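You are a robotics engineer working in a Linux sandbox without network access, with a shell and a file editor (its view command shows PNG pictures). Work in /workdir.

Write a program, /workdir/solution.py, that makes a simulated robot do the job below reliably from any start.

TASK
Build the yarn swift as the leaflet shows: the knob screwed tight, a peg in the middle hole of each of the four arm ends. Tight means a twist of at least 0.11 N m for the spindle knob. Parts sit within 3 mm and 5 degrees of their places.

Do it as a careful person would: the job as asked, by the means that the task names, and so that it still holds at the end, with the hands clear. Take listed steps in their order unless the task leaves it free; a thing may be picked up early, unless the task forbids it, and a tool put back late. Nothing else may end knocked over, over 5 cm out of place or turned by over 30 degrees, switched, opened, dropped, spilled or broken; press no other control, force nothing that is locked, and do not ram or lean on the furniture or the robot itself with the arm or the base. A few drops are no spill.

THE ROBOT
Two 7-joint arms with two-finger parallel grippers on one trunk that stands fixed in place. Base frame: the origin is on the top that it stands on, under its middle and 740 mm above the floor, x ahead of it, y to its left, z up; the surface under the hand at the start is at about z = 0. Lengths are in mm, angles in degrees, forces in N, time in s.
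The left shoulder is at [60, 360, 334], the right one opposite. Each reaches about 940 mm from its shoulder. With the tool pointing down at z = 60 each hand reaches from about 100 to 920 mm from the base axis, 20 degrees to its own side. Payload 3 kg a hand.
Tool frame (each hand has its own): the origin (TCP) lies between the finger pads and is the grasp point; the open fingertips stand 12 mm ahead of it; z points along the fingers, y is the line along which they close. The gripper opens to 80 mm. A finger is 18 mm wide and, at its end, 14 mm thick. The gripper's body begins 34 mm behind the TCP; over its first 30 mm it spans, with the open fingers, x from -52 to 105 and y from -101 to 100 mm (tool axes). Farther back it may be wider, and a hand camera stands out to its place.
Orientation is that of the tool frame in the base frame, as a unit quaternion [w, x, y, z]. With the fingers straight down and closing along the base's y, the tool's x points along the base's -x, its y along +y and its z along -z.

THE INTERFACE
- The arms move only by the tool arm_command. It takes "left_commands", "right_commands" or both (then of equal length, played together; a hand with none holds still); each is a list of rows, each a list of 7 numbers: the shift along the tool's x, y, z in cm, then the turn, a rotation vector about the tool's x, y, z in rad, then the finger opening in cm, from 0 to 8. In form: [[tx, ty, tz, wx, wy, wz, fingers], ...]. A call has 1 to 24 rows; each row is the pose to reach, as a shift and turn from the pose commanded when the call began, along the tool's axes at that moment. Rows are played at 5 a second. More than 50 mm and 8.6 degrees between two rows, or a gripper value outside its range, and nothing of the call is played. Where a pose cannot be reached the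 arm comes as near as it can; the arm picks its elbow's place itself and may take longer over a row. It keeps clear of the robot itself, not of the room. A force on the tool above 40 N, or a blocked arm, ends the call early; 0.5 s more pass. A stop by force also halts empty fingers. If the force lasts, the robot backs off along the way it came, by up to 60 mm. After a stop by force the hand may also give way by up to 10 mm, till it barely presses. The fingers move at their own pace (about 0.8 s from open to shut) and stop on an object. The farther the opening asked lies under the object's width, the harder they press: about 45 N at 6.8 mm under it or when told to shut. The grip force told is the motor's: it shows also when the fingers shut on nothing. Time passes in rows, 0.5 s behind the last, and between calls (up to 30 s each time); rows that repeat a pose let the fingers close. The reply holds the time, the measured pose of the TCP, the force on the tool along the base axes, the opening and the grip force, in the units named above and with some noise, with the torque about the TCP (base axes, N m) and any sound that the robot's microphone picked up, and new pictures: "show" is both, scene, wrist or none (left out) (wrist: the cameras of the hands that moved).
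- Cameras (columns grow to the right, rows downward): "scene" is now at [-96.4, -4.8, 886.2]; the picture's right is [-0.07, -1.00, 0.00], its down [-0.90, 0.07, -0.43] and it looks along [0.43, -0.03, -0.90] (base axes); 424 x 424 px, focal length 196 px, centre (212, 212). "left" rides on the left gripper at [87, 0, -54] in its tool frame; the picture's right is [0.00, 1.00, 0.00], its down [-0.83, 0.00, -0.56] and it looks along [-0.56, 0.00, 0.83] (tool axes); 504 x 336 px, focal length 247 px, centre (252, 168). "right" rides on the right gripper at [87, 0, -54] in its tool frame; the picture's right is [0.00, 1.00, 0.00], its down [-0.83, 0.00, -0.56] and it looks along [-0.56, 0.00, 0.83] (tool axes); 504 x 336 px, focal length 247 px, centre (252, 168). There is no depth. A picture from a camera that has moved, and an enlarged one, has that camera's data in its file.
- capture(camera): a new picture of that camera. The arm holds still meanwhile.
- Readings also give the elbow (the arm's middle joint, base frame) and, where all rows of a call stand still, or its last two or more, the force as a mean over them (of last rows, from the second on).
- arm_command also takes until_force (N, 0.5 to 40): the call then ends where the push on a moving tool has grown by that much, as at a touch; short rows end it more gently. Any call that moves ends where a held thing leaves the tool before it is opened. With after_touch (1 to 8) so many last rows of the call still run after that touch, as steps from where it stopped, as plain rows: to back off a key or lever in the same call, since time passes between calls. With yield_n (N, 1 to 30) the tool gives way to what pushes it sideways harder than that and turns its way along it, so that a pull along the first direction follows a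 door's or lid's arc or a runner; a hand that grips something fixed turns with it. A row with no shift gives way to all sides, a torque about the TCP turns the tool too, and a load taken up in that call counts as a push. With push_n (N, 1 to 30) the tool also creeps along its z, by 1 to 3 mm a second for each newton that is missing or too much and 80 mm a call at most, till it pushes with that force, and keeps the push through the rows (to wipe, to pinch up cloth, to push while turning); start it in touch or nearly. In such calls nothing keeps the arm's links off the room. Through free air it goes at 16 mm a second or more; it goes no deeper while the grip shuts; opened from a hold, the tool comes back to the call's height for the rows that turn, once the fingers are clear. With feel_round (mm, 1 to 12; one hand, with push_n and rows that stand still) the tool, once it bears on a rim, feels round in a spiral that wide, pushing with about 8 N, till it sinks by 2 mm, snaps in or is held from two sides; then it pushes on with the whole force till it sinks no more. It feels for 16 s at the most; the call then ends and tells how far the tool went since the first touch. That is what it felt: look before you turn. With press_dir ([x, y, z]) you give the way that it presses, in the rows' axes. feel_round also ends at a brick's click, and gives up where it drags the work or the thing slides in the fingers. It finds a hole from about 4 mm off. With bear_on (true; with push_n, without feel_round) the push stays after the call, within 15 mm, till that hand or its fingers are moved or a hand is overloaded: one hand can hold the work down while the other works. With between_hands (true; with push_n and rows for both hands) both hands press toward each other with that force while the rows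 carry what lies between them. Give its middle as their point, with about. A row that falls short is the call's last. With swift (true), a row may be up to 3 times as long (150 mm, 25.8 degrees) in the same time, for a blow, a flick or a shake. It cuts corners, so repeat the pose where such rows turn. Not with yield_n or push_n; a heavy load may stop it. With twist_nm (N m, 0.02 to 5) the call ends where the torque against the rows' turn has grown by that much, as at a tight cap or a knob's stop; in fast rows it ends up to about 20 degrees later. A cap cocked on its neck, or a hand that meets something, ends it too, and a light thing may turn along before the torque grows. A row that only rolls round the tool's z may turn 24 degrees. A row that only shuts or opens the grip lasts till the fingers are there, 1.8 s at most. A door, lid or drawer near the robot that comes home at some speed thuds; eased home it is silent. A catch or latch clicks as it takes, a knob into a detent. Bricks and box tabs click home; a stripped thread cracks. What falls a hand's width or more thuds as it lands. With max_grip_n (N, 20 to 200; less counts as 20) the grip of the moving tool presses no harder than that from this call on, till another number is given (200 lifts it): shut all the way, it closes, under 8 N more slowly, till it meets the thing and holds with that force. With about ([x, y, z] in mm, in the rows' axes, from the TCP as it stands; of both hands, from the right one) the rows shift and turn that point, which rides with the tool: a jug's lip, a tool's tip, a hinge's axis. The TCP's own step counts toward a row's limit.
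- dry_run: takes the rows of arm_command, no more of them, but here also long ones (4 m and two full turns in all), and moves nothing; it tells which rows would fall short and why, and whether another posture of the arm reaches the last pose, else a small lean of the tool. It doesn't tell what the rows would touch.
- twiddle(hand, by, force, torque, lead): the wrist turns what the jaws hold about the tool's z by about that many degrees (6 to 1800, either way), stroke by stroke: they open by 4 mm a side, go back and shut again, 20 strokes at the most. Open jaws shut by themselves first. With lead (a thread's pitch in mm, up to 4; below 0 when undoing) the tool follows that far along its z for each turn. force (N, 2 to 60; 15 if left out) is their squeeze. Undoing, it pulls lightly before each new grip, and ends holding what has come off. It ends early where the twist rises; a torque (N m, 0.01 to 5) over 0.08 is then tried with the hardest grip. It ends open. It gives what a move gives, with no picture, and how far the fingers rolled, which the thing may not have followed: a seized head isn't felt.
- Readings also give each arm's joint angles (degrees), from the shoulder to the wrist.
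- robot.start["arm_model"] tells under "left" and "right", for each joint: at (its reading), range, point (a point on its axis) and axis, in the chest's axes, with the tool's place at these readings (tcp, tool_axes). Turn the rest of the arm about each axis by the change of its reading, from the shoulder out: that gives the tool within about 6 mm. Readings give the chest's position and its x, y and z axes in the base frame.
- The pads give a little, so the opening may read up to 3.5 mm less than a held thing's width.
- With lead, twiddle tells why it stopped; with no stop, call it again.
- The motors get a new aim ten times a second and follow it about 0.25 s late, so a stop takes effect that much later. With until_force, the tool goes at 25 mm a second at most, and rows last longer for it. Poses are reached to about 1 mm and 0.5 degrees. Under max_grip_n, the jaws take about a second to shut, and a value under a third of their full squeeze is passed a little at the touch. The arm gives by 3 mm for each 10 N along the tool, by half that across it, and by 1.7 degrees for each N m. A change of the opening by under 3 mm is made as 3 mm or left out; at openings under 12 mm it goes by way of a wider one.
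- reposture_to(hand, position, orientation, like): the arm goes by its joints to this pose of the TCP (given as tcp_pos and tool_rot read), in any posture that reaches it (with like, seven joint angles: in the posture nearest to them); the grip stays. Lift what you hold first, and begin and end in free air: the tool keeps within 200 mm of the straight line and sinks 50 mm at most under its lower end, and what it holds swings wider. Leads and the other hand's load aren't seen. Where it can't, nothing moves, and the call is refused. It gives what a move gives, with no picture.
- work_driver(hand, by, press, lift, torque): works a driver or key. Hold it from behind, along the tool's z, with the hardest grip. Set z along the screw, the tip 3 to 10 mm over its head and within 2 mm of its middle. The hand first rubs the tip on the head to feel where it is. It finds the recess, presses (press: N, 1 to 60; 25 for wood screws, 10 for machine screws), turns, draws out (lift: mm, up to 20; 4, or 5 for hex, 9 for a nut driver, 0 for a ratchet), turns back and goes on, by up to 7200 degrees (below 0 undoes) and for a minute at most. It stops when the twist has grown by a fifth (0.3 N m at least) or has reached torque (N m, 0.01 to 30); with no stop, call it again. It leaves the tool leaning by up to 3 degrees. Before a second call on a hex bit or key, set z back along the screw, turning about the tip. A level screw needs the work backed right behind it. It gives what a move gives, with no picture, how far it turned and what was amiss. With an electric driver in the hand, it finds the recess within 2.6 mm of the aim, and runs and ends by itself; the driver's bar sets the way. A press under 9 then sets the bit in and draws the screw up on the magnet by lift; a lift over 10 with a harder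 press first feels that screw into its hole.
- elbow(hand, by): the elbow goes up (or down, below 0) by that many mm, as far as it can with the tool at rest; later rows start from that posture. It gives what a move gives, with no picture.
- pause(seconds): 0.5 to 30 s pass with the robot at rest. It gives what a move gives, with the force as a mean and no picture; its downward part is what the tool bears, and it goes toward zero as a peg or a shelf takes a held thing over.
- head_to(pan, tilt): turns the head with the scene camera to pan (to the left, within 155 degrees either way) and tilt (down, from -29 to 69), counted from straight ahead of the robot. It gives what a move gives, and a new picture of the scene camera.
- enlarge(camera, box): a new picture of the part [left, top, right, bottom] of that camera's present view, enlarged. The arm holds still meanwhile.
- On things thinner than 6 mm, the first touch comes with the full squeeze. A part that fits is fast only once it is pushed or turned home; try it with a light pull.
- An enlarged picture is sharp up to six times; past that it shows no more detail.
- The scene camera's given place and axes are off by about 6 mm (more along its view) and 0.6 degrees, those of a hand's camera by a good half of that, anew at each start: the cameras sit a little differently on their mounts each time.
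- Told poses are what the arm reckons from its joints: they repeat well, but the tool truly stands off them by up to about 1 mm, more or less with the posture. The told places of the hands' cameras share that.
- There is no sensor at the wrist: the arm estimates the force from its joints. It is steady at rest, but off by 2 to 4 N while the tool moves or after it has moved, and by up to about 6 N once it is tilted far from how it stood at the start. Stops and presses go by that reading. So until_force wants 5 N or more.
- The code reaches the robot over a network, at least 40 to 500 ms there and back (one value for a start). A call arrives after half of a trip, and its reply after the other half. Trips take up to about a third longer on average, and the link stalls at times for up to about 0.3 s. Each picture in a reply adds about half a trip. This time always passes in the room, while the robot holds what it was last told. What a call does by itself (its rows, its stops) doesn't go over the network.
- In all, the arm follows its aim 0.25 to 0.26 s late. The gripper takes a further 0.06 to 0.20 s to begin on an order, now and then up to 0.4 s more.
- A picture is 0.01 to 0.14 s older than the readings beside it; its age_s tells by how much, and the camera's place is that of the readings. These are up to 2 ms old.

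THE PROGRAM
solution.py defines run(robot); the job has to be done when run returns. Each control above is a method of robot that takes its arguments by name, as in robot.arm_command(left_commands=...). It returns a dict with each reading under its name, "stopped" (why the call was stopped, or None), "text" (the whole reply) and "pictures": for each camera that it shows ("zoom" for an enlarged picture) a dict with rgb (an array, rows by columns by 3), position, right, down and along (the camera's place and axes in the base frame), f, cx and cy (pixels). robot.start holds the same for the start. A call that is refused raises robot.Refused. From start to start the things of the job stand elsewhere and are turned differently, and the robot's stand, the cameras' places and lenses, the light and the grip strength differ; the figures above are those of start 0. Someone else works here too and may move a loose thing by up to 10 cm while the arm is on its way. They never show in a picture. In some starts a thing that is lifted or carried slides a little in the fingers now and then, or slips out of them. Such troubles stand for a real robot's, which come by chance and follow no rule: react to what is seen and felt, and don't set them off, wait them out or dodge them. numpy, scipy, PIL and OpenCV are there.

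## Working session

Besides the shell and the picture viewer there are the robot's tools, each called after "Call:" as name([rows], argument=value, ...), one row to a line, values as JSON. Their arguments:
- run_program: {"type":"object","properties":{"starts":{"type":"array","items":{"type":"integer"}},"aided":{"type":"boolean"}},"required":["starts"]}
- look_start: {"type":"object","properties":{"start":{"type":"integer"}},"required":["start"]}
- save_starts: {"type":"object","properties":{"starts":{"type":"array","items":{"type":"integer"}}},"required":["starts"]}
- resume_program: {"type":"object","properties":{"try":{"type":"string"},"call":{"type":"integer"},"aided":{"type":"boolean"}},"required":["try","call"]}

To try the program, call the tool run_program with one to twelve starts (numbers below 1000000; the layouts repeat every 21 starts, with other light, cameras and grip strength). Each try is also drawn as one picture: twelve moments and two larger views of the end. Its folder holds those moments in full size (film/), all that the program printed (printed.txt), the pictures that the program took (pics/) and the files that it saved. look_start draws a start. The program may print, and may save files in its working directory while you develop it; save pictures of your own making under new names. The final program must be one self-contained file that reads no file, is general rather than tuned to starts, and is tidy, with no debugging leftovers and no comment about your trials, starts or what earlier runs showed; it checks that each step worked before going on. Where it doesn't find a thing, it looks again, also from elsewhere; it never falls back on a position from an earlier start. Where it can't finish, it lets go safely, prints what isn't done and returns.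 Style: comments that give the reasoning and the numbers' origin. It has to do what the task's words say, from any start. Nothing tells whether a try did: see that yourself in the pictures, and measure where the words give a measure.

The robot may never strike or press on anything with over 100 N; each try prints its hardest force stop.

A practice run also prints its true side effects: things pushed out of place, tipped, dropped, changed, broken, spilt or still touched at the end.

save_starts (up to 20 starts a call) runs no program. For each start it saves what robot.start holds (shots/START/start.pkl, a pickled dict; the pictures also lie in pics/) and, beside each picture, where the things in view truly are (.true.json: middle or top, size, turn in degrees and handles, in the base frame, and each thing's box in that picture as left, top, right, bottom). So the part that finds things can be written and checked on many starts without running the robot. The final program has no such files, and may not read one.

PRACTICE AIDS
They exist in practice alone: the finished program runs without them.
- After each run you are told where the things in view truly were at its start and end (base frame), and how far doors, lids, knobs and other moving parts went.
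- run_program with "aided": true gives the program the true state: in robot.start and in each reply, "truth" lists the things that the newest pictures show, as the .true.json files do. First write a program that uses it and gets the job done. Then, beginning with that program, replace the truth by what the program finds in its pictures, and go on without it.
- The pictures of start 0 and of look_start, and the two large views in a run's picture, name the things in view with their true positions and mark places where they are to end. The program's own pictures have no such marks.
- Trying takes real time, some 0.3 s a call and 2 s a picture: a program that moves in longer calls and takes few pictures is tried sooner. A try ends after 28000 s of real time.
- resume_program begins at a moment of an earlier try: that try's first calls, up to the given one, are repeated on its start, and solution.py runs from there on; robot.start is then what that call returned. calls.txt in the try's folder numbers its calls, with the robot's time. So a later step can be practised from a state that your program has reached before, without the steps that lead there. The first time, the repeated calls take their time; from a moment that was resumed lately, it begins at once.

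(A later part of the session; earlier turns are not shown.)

```bash
cd /workdir && ls && wc -l src/*.py && cat build.sh && cat tr.sh && ls runs 2>/dev/null | tail -20
```

```text
build.sh
cal.pkl
dv.py
ed.py
exp_snag.py
gr.py
hook.py
lib0.py
lib1.py
lib2.py
mont.py
mosaic.py
pics
rp.py
runs
shots
solution.py
src
start0
t1.py
t10.py
t11.py
t12.py
t13.py
t14.py
t15.py
t16.py
t17.py
t18.py
t19.py
t2.py
t20.py
t21.py
t22.py
t23.py
t24.py
t25.py
t26.py
t27.py
t28.py
t29.py
t3.py
t30.py
t31.py
t32.py
t33.py
t34.py
t35.py
t36.py
t37.py
t38.py
t39.py
t4.py
t40.py
t41.py
t42.py
t43.py
t44.py
t45.py
t46.py
t47.py
t48.py
t49.py
t5.py
t50.py
t51.py
t52.py
t53.py
t6.py
t7.py
t8.py
t9.py
t_gather.py
t_slip.py
tr.sh
   317 src/a_geom.py
   482 src/b_vision.py
   330 src/c_bench.py
   196 src/d_hand.py
   109 src/e_plan.py
   307 src/f_work.py
   512 src/g_job.py
  2253 total
#!/bin/bash
# ./build.sh final | ./build.sh ["{start: [(name, share of the way, lift)...]}"]
cd /workdir
if [ "$1" = final ]; then cat src/*.py > solution.py; else cat src/*.py hook.py > solution.py
python3 - "$1" <<'P'
import sys,glob,pickle
d=eval(sys.argv[1] or '{}'); out={}
for s,v in d.items():
    f=sorted(glob.glob(f'/workdir/runs/*_start{s}/log.pkl'))
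    st=pickle.load(open(f[-1],'rb'))[0][2] if f else pickle.load(open(f'/workdir/shots/{s}/start.pkl','rb'))
    out[round(float(st['left_tcp_pos'][0]),1)]=v
s=open('solution.py').read().replace('#DROPS#',f'_DROPS = {out!r}'); open('solution.py','w').write(s); print(out)
P
fi
python3 -c "import ast;ast.parse(open('solution.py').read())" && wc -l solution.py
#!/bin/bash
# tr.sh RUN from to [exclude]
awk -F'[][]' -v a=$2 -v b=$3 '$2>=a && $2<=b' /workdir/runs/$1/trace.txt | grep -v "swift \[\|confirm\| aim \|${4:-zzzz}" | sed 's/\(grasped [0-9.]*\).*/\1/; s/\(caught \[[^]]*\]\).*/\1/' | tr -s ' ' | cut -c1-150
029_start0
029_start1
029_start28
029_start3
030_start0
030_start2
030_start4
030_start5
031_start0
031_start2
031_start4
031_start5
032_start0
032_start2
032_start4
032_start5
033_start0
033_start2
033_start4
033_start7
```

```bash
cd /workdir && cat src/g_job.py
```

```text
# ---------------------------------------------------------------------------------------------
# The swift
# ---------------------------------------------------------------------------------------------

SPINDLE_TIP = 100 * Z      # in the frame of the foot that carries it
WHEEL = pose_of(68 * Z, turn(Z, 45))      # the lower arm, likewise
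THREAD_LENGTH = 7.5        # from where the knob first rests on the thread to its seat
FULL_THREAD = 360 * THREAD_LENGTH / 1.25      # degrees, at the pitch of M8
TIGHT = 0.14               # N m: the 0.11 asked for, and the doubt about the reading's zero


class Seat(Thing):
    """Where a part belongs, and how far above that it first meets the spindle or its hole."""

    def __init__(self, shape, carrier, position, rotation, entry):
        super().__init__(shape)
        self.local, self.carrier, self.lost = pose_of(position, rotation), carrier, False
        self.entry, self.given = entry, None
        # How far the part may slide down by itself when it is let go. A bar stays in its notch.
        self.drop = {SPACER: 20, WASHER: 20, FOOT: 8, ARM: 6}.get(shape, 1)

    @property
    def part(self):
        """The part that it was given, for as long as that is there."""
        return self.given if self.given and self.given.carrier is self and not self.given.lost else None

    def give(self, part, rotation):
        self.given = part
        part.put(pose_of(self.position, rotation), self)


class Builder(Worker):
    def __init__(self, robot):
        super().__init__(robot)
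        base = self.bench.base

        def on_spindle(shape, height, rotation=UPRIGHT):
            return Seat(shape, base, height * Z, rotation, SPINDLE_TIP[2] - height - shape.skin[:, 2].min())

        # Heights of the parts' middles: feet 22 mm thick, spacer 40, washers 8, arms 18, knob 21.
        self.wheel = on_spindle(ARM, WHEEL[2, 3], WHEEL[:3, :3])      # the arms turn freely, as one
        upper_arm = Seat(ARM, self.wheel, (0, 0, 0), CROSSWISE, self.wheel.entry)
        self.knob = on_spindle(KNOB, 96.5 + THREAD_LENGTH)
        self.stack = [on_spindle(FOOT, 0, CROSSWISE), on_spindle(SPACER, 31),
                      on_spindle(WASHER, 55), self.wheel, upper_arm, on_spindle(WASHER, 81), self.knob]
        self.holes = [Seat(PEG, self.wheel, 155 * out + 43.5 * Z, UPRIGHT, TENON) for out in circle(4)]
        self.home, self.astray = None, False       # where the swift belongs; whether it was missed
        self.screwed, self.tight = 0.0, False      # degrees that the knob has been turned

    def mounted(self, shape):
        return [seat.part for seat in self.stack if seat.shape is shape and seat.part]

    def surroundings(self, *without):
        """The room that the things round the swift take."""
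        return Room(self.bench, [thing for thing in self.bench.loose(*KIT) if thing not in (self.bench.base, *without)])

    def planned(self, thing):
        """The bars that will be on the spindle by the time a thing is needed."""
        bars = [(BOTH_FEET, self.home), (BOTH_ARMS, self.home @ WHEEL)]
        return bars[:1] if thing.shape in (FOOT, SPACER, ARM) else bars

    def begin(self):
        overview = self.survey()
        if self.bench.base.lost:
            raise Trouble("the foot with the spindle is not to be seen")
        self.calibrate(overview)
        self.home = self.bench.base.pose

    def locate_swift(self, picture):
        """The swift is light and shifts a little with each part, and its arms turn at a touch.
        Once they are on, they tell where it stands; the feet are often hidden then."""
        bench, base = self.bench, self.bench.base
        feet, arms = [base] + self.mounted(FOOT), self.mounted(ARM)
        self.astray = True
        if arms:
            wheel = follow(picture, (ARM, BOTH_ARMS)[len(arms) - 1], self.wheel.pose, bench.besides(*arms),
                           180 / len(arms), 110)
            if wheel is None:
                raise Trouble("the swift is not where it was")
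            base.put(shifted(base.pose, wheel[:3, 3] - self.wheel.position))
            self.wheel.put(wheel, base)
        shape, others = (BASE, BOTH_FEET)[len(feet) - 1], bench.besides(*feet)
        if picture.share(shape, base.pose, others) > 0.15:
            pose = follow(picture, shape, base.pose, others, 180 / len(feet), 0 if arms else 110)
            if pose is None and not arms:
                raise Trouble("the swift is not where it was")
            if pose is not None:
                base.put(pose)
            if arms:
                self.wheel.put(pose_of(self.wheel.position, wheel[:3, :3]), base)
        self.astray = False

    def view_swift(self, point):
        """Look at a point of the swift, aslant so that heights show, and across its foot."""
        hand = self.use(self.hand_for(point))
        picture, = self.views(hand, point, (0,), 230, across(self.bench.base.pose[:3, 0]))
        self.locate_swift(picture)
        return hand, picture

    def choose(self, seat):
        """The loose part for a seat: the nearest, which is most in the way. An arm has to lie the
        right way up, and a fallen peg may have to wait until the rack is empty."""
        def rank(part):
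            wrong = seat.shape is ARM and part.pose[2, 2] * seat.pose[2, 2] < 0.5
            hemmed = seat.shape is PEG and not any(grips_on(part, self.room(part)))
            return wrong or hemmed, apart(part.pose, self.bench.base.pose)

        self.find_lost()
        parts = self.bench.loose(seat.shape)
        if not parts:
            raise Trouble(f"no {seat.shape.name} is to be found")
        return min(parts, key=rank)

    def clear_way(self, seat, part):
        """Put aside what lies where a bar is to go, or could not be gripped once it is there."""
        for thing in self.bench.loose(ARM, SPACER, WASHER, KNOB, PEG):
            if thing is part or apart(thing.pose, seat.pose) > 400:
                continue
            points = carry(inverse(seat.pose) @ thing.pose, thing.shape.skin[:, :3])
            later = Room(self.bench, self.bench.besides(thing, part) + [seat])
            barred = any(grips_on(thing, self.room(thing, part))) and not any(grips_on(thing, later))
            if seat.shape.depth_inside(points).max() > -8 or barred:
                self.examine(thing)
                if not self.put_aside(thing, self.planned(thing)):
                    raise NoWay(f"there is no way to put the {thing.shape.name} aside")

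    def make_room(self, part, seat):
        """A part that cannot be taken to its seat as it lies is moved to where it can be gripped
        afresh. If it is hemmed in, what is round it has to give way first."""
        def suits(spot):
            there = Thing(part.shape)
            there.put(spot)
            return bool(plans(self.hands, self.room(part), there, alike(*seat), seat.drop))

        moved = [part]
        while not self.put_aside(part, self.planned(part), suits):
            if not (self.swing_clear_of(part) or self.move_neighbour(part, moved) or self.carry_clear_of(part)):
                raise NoWay(f"the {part.shape.name} is hemmed in")
            self.examine(part)

    def swing_clear_of(self, part):
        """Turn the arms as far from a part under them as the pegs in the rack allow. Tells whether
        they were turned."""
        def is_open(angle):
            return all(room.lift(carry(swung(arm.pose, base.position, angle), ARM.skin[:, :3]), 6) <= 0
                       for arm in arms)

        arms, base = self.mounted(ARM), self.bench.base
        if not arms or apart(part.pose, base.pose) > 260:
            return False
        room = self.surroundings(part)
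        angles = [angle for sign in (-1, 1) for angle in itertools.takewhile(is_open, sign * np.arange(0, 90, 5))]
        bearing = heading(part.position - base.position) - heading(self.wheel.pose[:3, 0])
        angle = max(angles, key=lambda a: abs(wrap(bearing - a, 180 / len(arms))) - abs(a) / 10, default=0)
        if abs(angle) > 5:
            self.swing(heading(self.wheel.local[:3, 0]) + angle)
        return abs(angle) > 5

    def move_neighbour(self, part, moved):
        """Put aside the nearest thing that has not been moved yet, and tell whether there was one.
        The palm is too wide to get down between crossed arms, so the last resort is to take the
        topmost part off the spindle again."""
        def gap(thing):
            points = carry(inverse(part.pose) @ thing.pose, thing.shape.skin[:, :3])
            return -part.shape.depth_inside(points).max()

        near = sorted((thing for thing in self.bench.loose(*GRIPS)
                       if gap(thing) < 80 and not (thing.shape is PEG and is_round(*thing))), key=gap)
        if self.knob.part is None and apart(part.pose, self.bench.base.pose) < 180:
            near += [seat.part for seat in self.stack if seat.part][-1:]
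        for thing in near:
            if thing not in moved:
                moved.append(thing)
                if thing.carrier is None:
                    self.examine(thing)
                if self.put_aside(thing, self.planned(thing)):
                    return True
        return False

    def fetch(self, seat):
        """Get the part for a seat into a hand, with a grip that also suits putting it on."""
        part = self.choose(seat)
        if seat.shape in (FOOT, ARM):
            self.clear_way(seat, part)
        self.examine(part)
        try:
            plan = self.plan(part, alike(*seat), seat.drop)
        except NoWay:
            self.make_room(part, seat)
            raise
        return self.grasp(part, plan), plan

    def take_aim(self, hand, seat, plan):
        """Hold the part beside the spindle or the hole and see both in one picture, so that the
        camera's errors cancel. Returns the tool pose that has the part on its seat."""
        part, bench = hand.held, self.bench
        if seat.shape in (FOOT, ARM):
            aside = 42 * plan.place[:3, 1]
        else:
            aside = -(14 if seat.shape is PEG else 38) * unit(plan.place[:3, 0] * [1, 1, 0])
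        self.travel(hand, shifted(plan.place, aside + Z * (seat.entry + 14)))
        picture = hand.look()
        self.fit_in_hand(hand, picture)
        if seat.shape is PEG:
            host = max(self.mounted(ARM), key=lambda arm: abs(arm.pose[:3, 0] @ (seat.position - arm.position)))
            mouth = seat.position - 34.5 * Z
            pose = home_in([picture], *host, 8, 1.2, bench.besides(host), turning=0.7)
            if support([picture], ARM, pose, bench.besides(host)) < 0.5:
                self.astray = True
                raise Trouble("the arm is not where it was")
        else:
            expected = bench.base.pose
            self.locate_swift(picture)
            if apart(bench.base.pose, expected) > 12:
                raise Trouble("the swift has moved")
            host, mouth = bench.base, carry(bench.base.pose, SPINDLE_TIP)
            pose = host.pose
        close = hand.zoom(picture, mouth, 22)
        pose = refine([close], host.shape, pose, deviations((1.5, 1.5, 0.1), 0), bench.besides(host),
                      reaches=(14, 8, 5, 4))
        goal = shifted(seat.pose, (carry(pose @ inverse(host.pose), mouth) - mouth) * [1, 1, 0])
        tools = [pose @ inverse(part.local) for pose in alike(seat.shape, goal)]
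        return min(tools, key=lambda tool: np.linalg.norm(tool[:3, :3] - plan.place[:3, :3]))

    def steer_home(self, hand):
        """The work nudges the light foot about; a part that is held on its spindle takes it back."""
        base = self.bench.base
        way = self.home[:3, 3] - base.position
        if 1.5 < np.linalg.norm(way) < 15:
            hand.move(shifted(hand.aim, way), mm=1)
            base.put(shifted(base.pose, way))

    def put_on(self, seat):
        if seat is self.knob:
            self.screwed, self.tight, seat.local[2, 3] = 0.0, False, 96.5 + THREAD_LENGTH
        hand, plan = self.fetch(seat)
        part, base = hand.held, self.bench.base
        tool = self.take_aim(hand, seat, plan)
        short = self.room(part).lift(carry(tool, hand_points(plan.opening)), 3)
        self.insert(hand, tool, seat.entry, np.clip(short, 0, seat.drop))
        if seat.shape not in (KNOB, PEG):
            base.put(pose_of([*part.position[:2], base.position[2]], base.pose[:3, :3]))
            self.steer_home(hand)
        rotation = (tool @ part.local)[:3, :3]
        self.release(hand, plan.opening)
        seat.give(part, rotation)

    def sits(self, seat, picture):
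        """Whether a picture shows a part on its seat. One that is caught stays 8 mm higher or more."""
        part, others = seat.part, self.bench.besides(seat.part)
        pose = refine([picture], *part, deviations((0.7, 0.7, 3), 2), others, reaches=(6, 4, 3, 2))
        seen = quality([picture], part.shape, pose, others) > 0.5 or support([picture], part.shape, pose, others) > 0.8
        return seen and apart(pose, part.pose) < 4.5 and angle_between(pose[:3, 2], part.pose[:3, 2]) < 4.5

    def seek(self, pictures, seat, part):
        """The pose of a part that is on its seat or anywhere straight above it, or None."""
        shape, others = seat.shape, self.bench.besides(part)
        yaws = {FOOT: span(90, 2), ARM: span(90, 1.5), KNOB: (-12, 0, 12)}.get(shape, [0])
        rotations = [turn(Z, yaw) @ seat.pose[:3, :3] for yaw in yaws]
        fits = [best_fit(pictures, shape, rotations, seat.position + np.outer(middle + span(12, 3), Z), 2,
                         deviations((1.5, 1.5, 4), 4), others)
                for middle in np.arange(6, seat.entry + 16, 25)]
        fits = [pose for pose in fits if quality(pictures, shape, pose, others) > 0.55
                and any(is_plain(picture, shape, pose, others) for picture in pictures)]
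        return likeliest(pictures, shape, fits, others) if fits else None

    def filled(self, seat):
        """Whether a seat has its part. A part that slipped on its way may have slid home too, and
        one that is caught higher up counts as loose where it is."""
        part = seat.part or next((thing for thing in self.bench.lost() if thing.shape is seat.shape), None)
        if part is None:
            return False
        hand, picture = self.view_swift(seat.position)
        if seat.part and self.sits(seat, picture):
            return True
        pictures = [picture] + self.views(hand, seat.position + Z * seat.entry / 2, (0,), 260, across(hand.aim[:3, 0]))
        pose = self.seek(pictures, seat, part)
        if pose is None:
            part.forget()
        elif apart(pose, seat.pose) > 4.5:
            part.put(pose)
        else:
            seat.give(part, seat.pose[:3, :3])
            self.locate_swift(picture)
        return seat.part is not None

    def mount(self, seat):
        if not self.filled(seat):
            self.put_on(seat)
            if not self.filled(seat):
                raise Trouble(f"the {seat.shape.name} does not sit in its place")

    def stack_up(self, last):
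        """Fill a seat on the spindle, and first any under it whose part had to come off again."""
        for seat in self.stack[:self.stack.index(last) + 1]:
            if seat is last or seat.part is None:
                self.square_up()
                self.mount(seat)

    def swing(self, yaw):
        """Turn the arms about the spindle until the lower one stands at a yaw from the foot."""
        self.view_swift(self.wheel.position)
        axis, bar = self.bench.base.position, self.mounted(ARM)[-1]
        angle = wrap(yaw - heading(self.wheel.local[:3, 0]), 180)
        ways = [(cost + hand.strain(tool) + hand.strain(swung(tool, axis, angle)), hand, tool, opening)
                for cost, grip, opening in grips_on(bar, self.room(bar))
                for hand, tool in itertools.product(self.hands, [bar.pose @ grip])]
        cost, hand, tool, opening = min(ways, key=first, default=[np.inf] * 4)
        if cost == np.inf:
            raise NoWay("there is no way to turn the arms")
        self.travel(self.use(hand), shifted(tool, 45 * Z), opening)
        hand.reach_down(tool)
        hand.shut_on(bar.shape)
        hand.play([swung(tool, axis, part) for part in [*steps(0, angle, 3), angle, angle]])
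        hand.open(opening)
        self.wheel.put(swung(self.wheel.pose, axis, angle), self.bench.base)
        self.view_swift(self.wheel.position)

    def square_up(self):
        """Turn the arms back to the leaflet's 45 degrees from the feet if they have left it."""
        def error():
            return wrap(45 - heading(self.wheel.local[:3, 0]), 180)

        if not self.mounted(ARM):
            self.wheel.local = WHEEL
        if abs(error()) > 2.5:
            self.swing(45)
            if abs(error()) > 2.5:
                raise Trouble("the arms do not stand as the leaflet shows")

    def holds_fast(self, hand, zero):
        """Turn on in small steps to learn whether the knob is tight. The reading of the twist can be
        0.2 N m off, so the camera has to confirm it: only a tight knob takes the whole swift along."""
        def yaws():
            self.locate_swift(hand.look())
            return np.array([heading(part.pose[:3, 0]) for part in (self.bench.base, self.wheel)])

        before, twists = yaws(), []
        while len(twists) < 2 or len(twists) < 10 and np.mean(twists[-3:]) > TIGHT / 2:
            hand.roll(2.5, 2)
            twists.append(hand.torque[2] - zero)
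            if wrap(before - yaws()).min() > 1.2 and np.mean(twists[-3:]) > TIGHT:
                print(f"The knob holds against {np.mean(twists[-3:]):.2f} N m.")
                return True
        return False

    def stroke(self, hand, zeros):
        """One grip on the knob and a clockwise turn, slow near the seat. zeros gathers the torque
        readings without a twist."""
        def bear_down():
            # The swift would spin along at 0.1 N m; 8 mm of the arm's give are 17 N, good for 0.3.
            hand.move(shifted(hand.aim, -8 * Z), mm=3)

        hand.shut_on(KNOB)
        if self.screwed > 720:
            self.steer_home(hand)
        start = tool_angles(hand.pose)[0]
        bear_down()
        zeros.append(hand.torque[2])
        angle, rows, twist = (144, 12, 0.3) if self.screwed < FULL_THREAD - 250 else (72, 20, 0.2)
        if not hand.roll(angle, rows, twist_nm=twist):
            bear_down()      # the stop has taken the push off
            self.tight = self.holds_fast(hand, np.mean(zeros))
        self.screwed += wrap(start - tool_angles(hand.pose)[0])
        hand.move(shifted(hand.aim, Z * (hand.pose[2, 3] - hand.aim[2, 3])))
        hand.open(46)
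        left = 0 if self.tight else max(0, 1 - self.screwed / FULL_THREAD)
        self.knob.local[2, 3] = 96.5 + THREAD_LENGTH * left
        self.knob.give(self.knob.part, turn(Z, tool_angles(hand.pose)[0]))

    def knob_grip(self, hand):
        """The pads on flats of the ten-sided head, at a height that suits the whole thread, and the
        wrist wound back by half a stroke."""
        flat, axis = heading(self.knob.part.pose[:3, 0]), self.bench.base.position
        yaw = flat + 36 * round((hand.easiest_yaw(axis) + 72 - flat) / 36)
        return pose_of(axis + 105.5 * Z, tool_rotation(yaw))

    def reach_knob(self):
        hand = self.use(self.hand_for(self.knob.position))
        self.travel(hand, shifted(self.knob_grip(hand), 45 * Z), 46)
        self.locate_swift(hand.look())
        hand.reach_down(self.knob_grip(hand))
        return hand

    def tighten(self):
        """Screw the knob down, stroke by stroke."""
        self.stack_up(self.knob)
        hand, zeros = self.reach_knob(), []
        while not self.tight and self.screwed < FULL_THREAD + 1080:
            hand.glide(self.knob_grip(hand))
            self.stroke(hand, zeros)
            self.locate_swift(hand.look())
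        if not (self.tight and self.filled(self.knob)):
            self.screwed, self.tight = self.screwed - 360, False
            raise Trouble("the knob does not come tight")

    def rise_for(self, room, pose):
        """How far the swift would have to rise from a pose to clear the things in a room."""
        base = self.bench.base
        parts = [base] + [seat.part for seat in self.stack + self.holes if seat.part]
        points = np.vstack([carry(pose @ inverse(base.pose) @ own, shape.skin[:, :3]) for shape, own in parts])
        return max(0, room.lift(points + 1.5 * Z, 6))

    def carry_swift(self, goal):
        """Take the swift to a pose by its tight knob. The first 3 mm of lift bear its weight, so
        that no twist comes on the thread."""
        hand, base, room = self.reach_knob(), self.bench.base, self.surroundings()
        way = base.position - goal[:3, 3]
        lift = Z * (3 + max(self.rise_for(room, shifted(goal, part * way)) for part in steps(0, 1, 0.05)))
        end, pace = goal @ inverse(base.pose) @ hand.aim, np.clip(np.linalg.norm(way) / 15, 1, 8)
        hand.shut_on(KNOB)
        base.put(base.pose, hand)
        self.astray = True
        try:
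            for pose in (shifted(hand.aim, lift), shifted(end, lift), end):
                hand.move(pose, mm=pace, degrees=1)
        finally:
            base.put(pose_of([*base.position[:2], goal[2, 3]], turn(Z, heading(base.pose[:3, 0]))))
        hand.open(46)
        self.view_swift(self.knob.position)

    def carry_clear_of(self, part):
        """Once its knob is tight, the whole swift can give way to a part that lies between its feet.
        Tells whether it did."""
        if not self.tight or apart(part.pose, self.bench.base.pose) > 210:
            return False
        room = self.surroundings()
        for along in sorted(span(360, 20), key=abs):
            goal = shifted(self.home, along * self.bench.board[:3, 0])
            if apart(goal, part.pose) > 220 and not self.rise_for(room, goal):
                self.carry_swift(goal)
                return True
        return False

    def bring_home(self):
        """Put the swift back where it belongs. Tightening, too, turns and shifts it a little."""
        base = self.bench.base
        for _ in range(3):
            there = apart(base.pose, self.home) < 1.8 and angle_between(base.pose[:3, 0], self.home[:3, 0]) < 3
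            if there or self.rise_for(self.surroundings(), self.home):
                return
            self.carry_swift(self.home)

    def next_hole(self):
        """The hole nearest to the pegs comes last: a peg there would be in the hand's way."""
        pegs = self.bench.loose(PEG, RACK)
        return max((hole for hole in self.holes if hole.part is None),
                   key=lambda hole: sum(apart(hole.pose, peg.pose) for peg in pegs))

    def recover(self):
        for hand in self.hands:
            self.empty(hand)
        if self.astray:
            middle = self.bench.base.position
            self.locate_swift(*self.views(self.use(self.hand_for(middle)), middle, (34,), 380))

    def empty(self, hand):
        if hand.held is None and hand.opening == 0:
            hand.open(min(80, round(hand.width) + 12))
        if hand.tangled:
            hand.untangle()
        if hand.held is not None:
            self.put_down(hand, self.planned(hand.held))

    def persist(self, step, *arguments):
        """Try a step up to twelve times, with the hands emptied in between."""
        for attempt in range(12):
            try:
                if attempt:
                    self.recover()
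                return step(*arguments)
            except (Trouble, self.robot.Refused) as trouble:
                print(f"Once more: {trouble}.")
        raise Trouble("a step has failed twelve times")

    def build(self):
        self.persist(self.begin)
        for seat in self.stack:
            self.persist(self.stack_up, seat)
        self.persist(self.tighten)
        self.persist(self.bring_home)
        self.swift_height = 162      # with pegs
        for _ in self.holes:
            self.persist(self.square_up)
            self.persist(self.mount, self.next_hole())
            self.persist(self.bring_home)
        self.persist(self.square_up)
        for hole in self.holes:      # a last look at each peg
            self.persist(self.mount, hole)

    def withdraw(self):
        """Both hands let go and move clear, whatever went wrong before."""
        for hand, step in itertools.product(self.hands, (self.empty, self.empty, self.park)):
            with contextlib.suppress(Trouble, self.robot.Refused):
                step(hand)

    def undone(self):
        jobs = [f"the {seat.shape.name} is not on the spindle" for seat in self.stack if seat.part is None]
        jobs += ["the knob is not tight"] * (not self.tight)
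        return jobs + ["an arm end has no peg" for hole in self.holes if hole.part is None]


def run(robot):
    builder = Builder(robot)
    try:
        builder.build()
    except Trouble as trouble:
        print(f"Stopped: {trouble}.")
    builder.withdraw()
    print(f"Not done: {'; '.join(builder.undone())}." if builder.undone() else "The swift is built.")
```

```bash
cd /workdir && cat src/e_plan.py src/f_work.py
```

```text
# ---------------------------------------------------------------------------------------------
# Choosing grips
# ---------------------------------------------------------------------------------------------

# How a thing is gripped: its width between the pads, the heights over its middle between which
# they may touch it, the angle between yaws that suit it, the best pitch, and the distances of the
# grip from its hole (the best first). Leaning the hand by about 34 degrees takes the palm out of
# the spindle's way and puts the camera straight over the hole.
Grip = collections.namedtuple("Grip", "width band yaw_step pitch offsets")
GRIPS = {
    FOOT: Grip(34, (-4.0, 11), 180, 36, (35, 55, 80)),
    ARM: Grip(28, (-6.0, 9), 180, 34, (32, 55, 80)),
    SPACER: Grip(32, (5.0, 20), 15, 34, (0,)),
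    WASHER: Grip(38, (-2.8, 4), 15, 32, (0, 4, -4)),
    KNOB: Grip(33, (-6.0, 7.5), 36, 16, (0, 4, -4)),
    PEG: Grip(15, (14.5, 34), 15, 0, (0,)),
}
Plan = collections.namedtuple("Plan", "cost hand grip opening place")


def grips_on(thing, room):
    """The ways in which the fingers fit round a thing: cost, tool pose in the thing's frame, opening."""
    grip = GRIPS[thing.shape]
    pitches = [pitch for pitch in grip.pitch + span(128, 8) if abs(pitch) <= 90]
    ways = itertools.product((UPRIGHT, FLIPPED), range(0, 360, grip.yaw_step), pitches, grip.offsets)
    for up, yaw, pitch, offset in ways:
        # The pad's lowest corner is 12 mm ahead of the TCP and 9 mm beside it.
        height = grip.band[0] + 12 * np.cos(np.radians(pitch)) + 9 * abs(np.sin(np.radians(pitch)))
        frame = thing.pose @ pose_of(rotation=up @ turn(Z, yaw))
        tool = frame @ pose_of((offset, 0, height), tool_rotation(0, pitch))
        if angle_between(tool[:3, 2], -Z) > 53:
            continue
        # A thing that lies on its side or leans has to be taken higher up.
        least = max(0.0, -room.over_floor(carry(tool, hand_points(grip.width + 12))))
        line = np.outer(np.arange(*grip.band, 0.5), Z) + X * offset * (thing.shape in (FOOT, ARM))
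        for spare, higher in ((12, least), (6, least), (6, least + 8)):
            held = shifted(tool, higher * Z)
            # The pads have to cover 4 mm of the line along which they meet the thing.
            x, _, z = carry(inverse(held) @ frame, line).T
            if higher > 10 or np.sum((np.abs(x) < 9) & (z < 12)) < 8:
                break
            cost = room.crowding(carry(held, hand_points(grip.width + spare)))
            if cost < np.inf:
                cost += 4 * (spare < 12) + abs(pitch - grip.pitch) / 11 + 3 * (pitch < 0) + higher / 2
                cost += 4 * (offset != grip.offsets[0]) + 4 * (offset > 60)
                yield cost, inverse(thing.pose) @ held, grip.width + spare
                break


def alike(shape, pose):
    """All poses, for a round thing every 30 degrees, in which a thing sits as it does in this one."""
    flips = (UPRIGHT, FLIPPED) if shape in (SPACER, WASHER) else (UPRIGHT,)
    yaws = range(0, 360, 180 if shape in (FOOT, ARM) else 30)
    return [pose @ pose_of(rotation=turn(Z, yaw) @ flip) for yaw in yaws for flip in flips]


def best_place(hand, room, grip, opening, goals, drop):
    """The cheapest way to bring a gripped thing to one of its goals, as cost and tool pose. The
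    hand may stay up to drop mm short of it, where the thing slides the rest of the way."""
    best = (np.inf, None)
    for goal in goals:
        tool = goal @ grip
        cost = hand.strain(tool)
        if cost < best[0]:
            points = carry(tool, hand_points(opening))
            short = max(0.0, room.lift(points, 3))
            if short <= drop:
                cost += max(0, short - 3) / 3 + room.crowding(points + Z * (short + 3)) / 4
                best = min(best, (cost, tool), key=first)
    return best


def plans(hands, room, thing, goals, drop):
    """Ways to take a thing to one of its goals, the best first."""
    picks = [(cost + hand.strain(tool) + room.crowding(hand.forearm(tool)) + hand.parked, hand, grip, opening)
             for cost, grip, opening in grips_on(thing, room)
             for hand, tool in itertools.product(hands, [thing.pose @ grip])]
    found = []
    for cost, hand, grip, opening in sorted(picks, key=first):
        if cost == np.inf or sum(plan.cost < cost + 2 for plan in found) >= 6:
            break
        more, place = best_place(hand, room, grip, opening, goals, drop)
        if place is not None:
            found.append(Plan(cost + more, hand, grip, opening, place))
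    return sorted(found, key=first)


def free_spots(bench, thing, rest, planned):
    """Poses on the board in which a thing lies well clear of the others and of what is planned,
    the best first."""
    rotation, height, period = rest
    room = Room(bench, bench.besides(thing) + planned)
    gaps, spots = room.gaps(), bench.places(10)
    spots = spots[bench.on_board(spots, 22)] + Z * height
    found = []
    for yaw in heading(bench.board[:3, 0]) + np.arange(0, max(period, 1), 90):
        turned = turn(Z, yaw) @ rotation
        points = spots[:, None] + thing.shape.skin[::len(thing.shape.skin) // 80, :3] @ turned.T
        gap = gaps[room.cells(points)].min(axis=1)
        borne = bench.on_board(points.reshape(-1, 3)).reshape(len(spots), -1).mean(axis=1)
        scores = np.minimum(gap, 60) + 60 * borne - 0.03 * np.linalg.norm(spots - thing.position, axis=1)
        scores[(gap < 12) | (borne < 0.75)] = -np.inf
        for _ in range(3):
            best = scores.argmax()
            found.append((scores[best], pose_of(spots[best], turned)))
            scores[np.linalg.norm(spots - spots[best], axis=1) < 80] = -np.inf
    return [pose for score, pose in sorted(found, key=first, reverse=True) if score > -np.inf]


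# ---------------------------------------------------------------------------------------------
# Looking, fetching and putting down
# ---------------------------------------------------------------------------------------------

class NoWay(Trouble):
    """No grip takes a thing from where it lies to where it is wanted."""


class Worker:
    """The two hands at the bench. One works at a time while the other waits at its side."""

    def __init__(self, robot):
        self.robot, self.bench = robot, Bench()
        self.hands = [Hand(robot, "right"), Hand(robot, "left")]
        self.head_correction = np.eye(4)
        self.swift_height = 100      # over the middle of its foot
        self.missed_at = []       # where a thing was not to be seen as the hand came down on it
        self.poor_views = []      # where the camera was when a close look failed

    def room(self, *without):
        return Room(self.bench, [thing for thing in self.bench.things if thing not in without])

    def travel(self, hand, goal, opening=None):
        """Straight up as far as the way needs, across, and straight down. The way clears all that
        the swift's arms can sweep, wherever they are thought to stand."""
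        room = self.room(hand.held)
        room.cover(self.bench.base.position + self.swift_height * Z, 200)
        points = hand.points() if opening is None else np.vstack([hand.points(), hand_points(opening)])
        way = [hand.aim] + hand.path(hand.aim, goal, 15, 4)
        lifts = [headroom(room, np.vstack([carry(pose, points), hand.forearm(pose)])) for pose in way]
        level = max(pose[2, 3] + lift for pose, lift in zip(way, lifts)) if max(lifts) > 0 else 0
        while level < 400 and any(hand.is_cramped(hand.wrist(raised(pose, level))[0]) for pose in way):
            level = max(level, 160) + 40      # near the shoulder, the way leads over it
        mm, degrees = (40, 8) if hand.held is None else (28, 6)
        if level > hand.aim[2, 3]:
            hand.glide(raised(hand.aim, level), mm / 2)
        if opening is not None:
            hand.opening = opening
        hand.raise_elbow()
        hand.glide(raised(goal, level), mm, degrees)
        if level > goal[2, 3]:
            hand.glide(goal, mm / 2)

    def park(self, hand):
        """Out at its own side, an arm is clear of the other one and of the head's view."""
        if not hand.parked:
            self.travel(hand, pose_of((480, 400 * hand.outward, 300), tool_rotation(-45 * hand.outward)))
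            hand.glide(pose_of((420, 620 * hand.outward, 330), tool_rotation(0)))
            hand.parked = True

    def use(self, hand):
        for other in self.hands:
            if other is not hand:
                self.park(other)
        return hand

    def hand_for(self, point):
        """The hand that is at work if the point is near the middle, else the one on that side."""
        return max(self.hands, key=lambda hand: hand.outward * point[1] + 300 * (not hand.parked))

    def look_from(self, hand, pose):
        self.travel(hand, cleared(self.room(), pose), 80)
        return hand.look()

    def views(self, hand, point, pitches, distance, yaws=range(0, 360, 30)):
        """Pictures of a point at several pitches, from the side where the hand has most ease.
        Near its shoulder it may have to keep farther off, or to lean outward for a slanting view."""
        room, ways = self.room(), []
        for yaw, farther, outward in itertools.product(yaws, (0, 80), (False, True)):
            poses = [viewpoint(point, yaw, 58 if outward and pitch < 20 else pitch, distance + farther)
                     for pitch in pitches]
            cost = sum(hand.strain(cleared(room, pose)) + apart(cleared(room, pose), pose) / 10 for pose in poses)
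            cost += 4 * sum(np.linalg.norm(carry(poses[0], LENS) - eye) < 90 for eye in self.poor_views)
            ways.append((cost + farther / 10 + 8 * outward, poses))
        cost, poses = min(ways, key=first)
        if cost == np.inf:
            raise NoWay("there is no place to look from")
        return [self.look_from(hand, pose) for pose in poses]

    def survey(self):
        """Look the bench over from the head, in three enlargements."""
        bench = self.bench
        for hand in self.hands:
            self.park(hand)
        whole = Picture(self.robot.head_to(pan=0, tilt=57)["pictures"]["scene"])
        boxes = [whole.box_around(grid((230, 730), (y - 235, y + 235), [0])) for y in (-410, 0, 410)]
        tiles = [self.robot.enlarge(camera="scene", box=box)["pictures"]["zoom"] for box in boxes]
        picture = Picture(stitched(tiles), self.head_correction)
        if bench.board is None:
            bench.find_board(picture)
        bench.note_clutter(picture)
        bench.take_stock(picture, height=4)
        return picture

    def calibrate(self, overview):
        """Find how each hand camera truly sits, by views of the spindle's foot from all round,
        and then move the head's findings to agree with the hands'."""
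        bench, base = self.bench, self.bench.base
        rough = base.position
        for hand in self.hands:
            self.use(hand)
            pictures, poses, guess = [], [], base.pose
            for yaw, pitch, distance in ((0, 34, 230), (0, 0, 270), (90, 0, 270), (90, 34, 320),
                                         (180, 34, 230), (180, 0, 270), (90, 20, 230)):
                pictures.append(self.look_from(hand, viewpoint(guess[:3, 3], -hand.outward * yaw, pitch, distance)))
                pose = home_in(pictures[-1:], BASE, guess, 12 if poses else 30, 2.5, height=5)
                poses.append(refine(pictures[-1:], BASE, pose, deviations(10, 3)))
                guess = poses[0]
            alone = np.array([support([picture], BASE, own) for picture, own in zip(pictures, poses)])
            hand.correction, pose = calibrate(pictures, BASE, poses)
            together = np.array([support([picture], BASE, pose) for picture in pictures])
            if np.median(together) < FOUND or np.any(together < 0.75 * alone):
                base.lost = True
                raise Trouble("the views of the spindle's foot do not agree")
            if hand is self.hands[0]:
                error = (pose[:3, 3] - rough) * [1, 1, 0]
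                self.head_correction[:3, 3] += overview.told[:3, :3].T @ error
                bench.board = shifted(bench.board, error)
                bench.clutter += error
                for thing in bench.besides():
                    thing.put(shifted(thing.pose, error))
            base.put(pose_of([*pose[:2, 3], BOARD_TOP + 11], turn(Z, heading(pose[:3, 0]))))
            bench.refit_board(pictures, 4.0, 0.6)
            bench.refresh(pictures[3:4])

    def find_lost(self):
        """First the head looks for what is lost, then the hands look where the head cannot."""
        def missing():
            return [thing for thing in self.bench.lost() if thing.shape not in FIXTURES]

        if missing():
            self.survey()
        for spot in grid((-100, -330, -560, 100, 330, 560), (590, 360), [0])[:, [1, 0, 2]]:
            if not missing():
                return
            hand = self.use(self.hand_for(spot))
            for picture in self.views(hand, spot, (34, 0), 330):
                self.bench.refresh([picture])

    def examine(self, thing):
        """Two close views of a loose thing, one from above and one aslant, which shows a lean."""
        hand, (shape, pose) = self.use(self.hand_for(thing.position)), thing
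        if shape in (FOOT, ARM):      # across the picture's width, a bar is seen whole
            pictures = self.views(hand, thing.position, (5, 34), 270, across(pose[:3, 0]))
        elif shape is PEG and angle_between(pose[:3, 2], Z) > 8:
            pictures = self.views(hand, thing.position, (0, 34), 200, across(pose[:3, 2]))
        else:
            pictures = self.views(hand, thing.position, (0, 34), 200)
        if not self.bench.refresh(pictures, thing):
            self.poor_views.append(pictures[0].eye)
            if thing.lost or apart(thing.pose, pose) > 20:
                self.bench.mirages.append((shape, pose))
            raise Trouble(f"the {shape.name} is not where it was")

    def confirm(self, hand, thing):
        """Look again on the way down, since someone may have moved the thing, and tell its pose.
        Colours don't tell much in the hand's shadow, so edges decide. If a thing is found again at
        the very place where it was missed before, it is only hard to see there."""
        picture, others = hand.look(), self.bench.besides(thing)
        pose = refine([picture], *thing, SLIDING, others, reaches=(10, 6, 4, 3))
        if support([picture], thing.shape, pose, others) > 0.55 and apart(pose, thing.pose) < 4:
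            return pose
        if any(apart(thing.pose, place) < 3 for place in self.missed_at):
            return thing.pose
        self.missed_at.append(thing.pose)
        thing.lost = True
        raise Trouble(f"the {thing.shape.name} has moved")

    def plan(self, thing, goals, drop):
        for plan in plans(self.hands, self.room(thing), thing, goals, drop)[:12]:
            pick = thing.pose @ plan.grip
            over, onto = (raised(pose, 260) for pose in (pick, plan.place))
            if self.use(plan.hand).reaches([over, pick, over, onto, plan.place]):
                return plan
        raise NoWay(f"there is no way to take the {thing.shape.name} as it lies")

    def grasp(self, thing, plan):
        hand = self.use(plan.hand)
        self.travel(hand, shifted(thing.pose @ plan.grip, 45 * Z), plan.opening)
        thing.put(self.confirm(hand, thing))
        hand.reach_down(thing.pose @ plan.grip)
        self.confirm(hand, thing)
        hand.shut_on(thing.shape)
        hand.held, thing.source = thing, thing.pose
        self.bench.mirages.clear()
        thing.put(thing.pose, hand)
        return hand

    def fit_in_hand(self, hand, picture):
        """How the thing sits in the fingers now. It can slide along the pads and turn between them."""
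        thing, axes = hand.held, hand.pose[:3, :3]
        shape, pose = thing
        if shape is KNOB:
            # Its rounded head tells the distance badly, so unless it has plainly slid, it is taken
            # to be at the height at which it was gripped.
            level = unit(np.cross(axes[:, 1], pose[:3, :3] @ thing.source[2, :3]))
            fit = refine([picture], shape, pose, deviations((1.5, 0.7, 0), (1, 1.5, 1)), reaches=(8, 5, 3, 3),
                         axes=np.column_stack([level, axes[:, 1], np.cross(level, axes[:, 1])]))
            if support([picture], shape, fit) > 0.7 and apart(fit, pose) < 2.5:
                thing.put(fit, hand)
                return
        spread = deviations((3, 0.7, 3), (1, 5, 1))
        fit = refine([picture], shape, pose, spread, axes=axes, reaches=(8, 5, 3, 3))
        if support([picture], shape, fit) < 0.8:
            spots = pose[:3, 3] + grid(span(14, 2), [0], span(14, 2)) @ axes.T
            rotations = [turn(axes[:, 1], angle) @ pose[:3, :3] for angle in span(24, 3)]
            slid = best_fit([picture], shape, rotations, spots, 1.2, spread, axes=axes)
            fit = likeliest([picture], shape, [fit, slid])
        if support([picture], shape, fit) > 0.5:
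            thing.put(fit, hand)
        elif shape is not KNOB:      # black between black pads, it is taken to sit as it was gripped
            raise Trouble(f"the {shape.name} cannot be made out in the fingers")

    def insert(self, hand, tool, entry, end):
        """Lower the part in steps of 3 mm, which the arm's give limits to 10 N, until it is end mm
        from the tool pose. It may catch at the mouth, or on the shoulder under the thread."""
        def at(height, aside=0.0):
            return shifted(tool, offset + aside + Z * height)

        offset, caught_at, tries = np.zeros(3), np.inf, 0
        hand.settle(at(entry + 4))
        while (height := hand.pose[2, 3] - tool[2, 3]) > end + 0.8:
            hand.move(at(max(height - 3, end - 0.5)), mm=1.6)
            sunk = hand.pose[2, 3] - tool[2, 3]
            if sunk < height - 1.2:
                continue
            if sunk < end + 2.5 or hand.held.shape is PEG and sunk < entry / 2:
                return      # a peg that is half in drops home when it is let go
            if sunk < caught_at - 2.5:
                caught_at, tries = sunk, 0
            tries += 1
            if tries > (24 if sunk > entry - 3 else 12):
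                raise Trouble(f"the {hand.held.shape.name} does not go on")
            way = turn(Z, 137.5 * tries) @ X
            if sunk > entry - 3 and tries > 1:
                # A sunflower spiral covers the plane evenly, with about 1.3 mm between its points.
                hand.move(at(sunk + 2))
                offset = 0.75 * np.sqrt(tries - 1) * way
                hand.move(at(sunk + 2))
            # To and fro under a touch too light to drag the foot, it drops in as it passes the middle.
            sweep = np.concatenate([[0, 0.8], -span(1.6, 0.4), [-0.8, 0]])
            hand.play([at(sunk - 0.4, part * way) for part in sweep])

    def release(self, hand, opening):
        thing = hand.held
        thing.put(thing.pose)
        hand.open(opening)

    def spots_for(self, thing, planned):
        """Poses for putting a thing down, by the ways that it can lie. A peg cannot stand."""
        return [spot for rest in RESTS[thing.shape][thing.shape is PEG:]
                for spot in free_spots(self.bench, thing, rest, planned)]

    def put_down(self, hand, planned, spots=()):
        """Lay what the hand holds on one of the spots or on another free part of the board, if need
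        be just as it is held. A peg goes back into the hole that it came from."""
        thing, opening = hand.held, GRIPS[hand.held.shape].width + 12
        hole = [thing.source] if thing.shape is PEG and is_round(PEG, thing.source) else []
        as_held = (thing.pose[:3, :3], -min(thing.shape.skin[:, :3] @ thing.pose[2, :3]), 0)
        room = self.room(thing)
        for spot in [*spots, *hole, *self.spots_for(thing, planned), *free_spots(self.bench, thing, as_held, planned)]:
            _, tool = best_place(hand, room, inverse(thing.local), opening, alike(thing.shape, spot), 3)
            if tool is not None:
                self.travel(hand, shifted(tool, 30 * Z))
                if spot is thing.source:
                    thing.source = pose_of(rotation=SIDEWAYS)      # the hole is tried only once
                    self.insert(hand, tool, TENON, 0)
                else:
                    hand.move(shifted(tool, -3 * Z), mm=3, until_force=6)
                self.release(hand, opening)
                return
        raise NoWay(f"there is no room to put the {thing.shape.name} down")

    def put_aside(self, thing, planned, suits=lambda spot: True):
        """Move a thing to a free spot that suits. Tells whether there was a way."""
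        if not any(grips_on(thing, self.room(thing))):
            return False
        for spot in filter(suits, self.spots_for(thing, planned)):
            with contextlib.suppress(NoWay):
                hand = self.grasp(thing, self.plan(thing, alike(thing.shape, spot), 3))
                break
        else:
            return False
        self.travel(hand, shifted(hand.aim, 40 * Z))
        self.fit_in_hand(hand, hand.look())
        self.put_down(hand, planned, [spot])
        return True


def across(direction):
    """The tool's yaws at which its camera looks more or less across a direction."""
    return heading(direction) + np.array([-90, 90, -60, 60, -120, 120])


def headroom(room, points):
    """By how much points have to rise to travel safely: 20 mm from things, 30 mm over the ground."""
    return max(0, room.lift(points, 20), 30 - room.over_floor(points))


def cleared(room, pose):
    return shifted(pose, Z * headroom(room, carry(pose, hand_points(80))))


def raised(pose, level):
    return shifted(pose, Z * max(0, level - pose[2, 3]))
```

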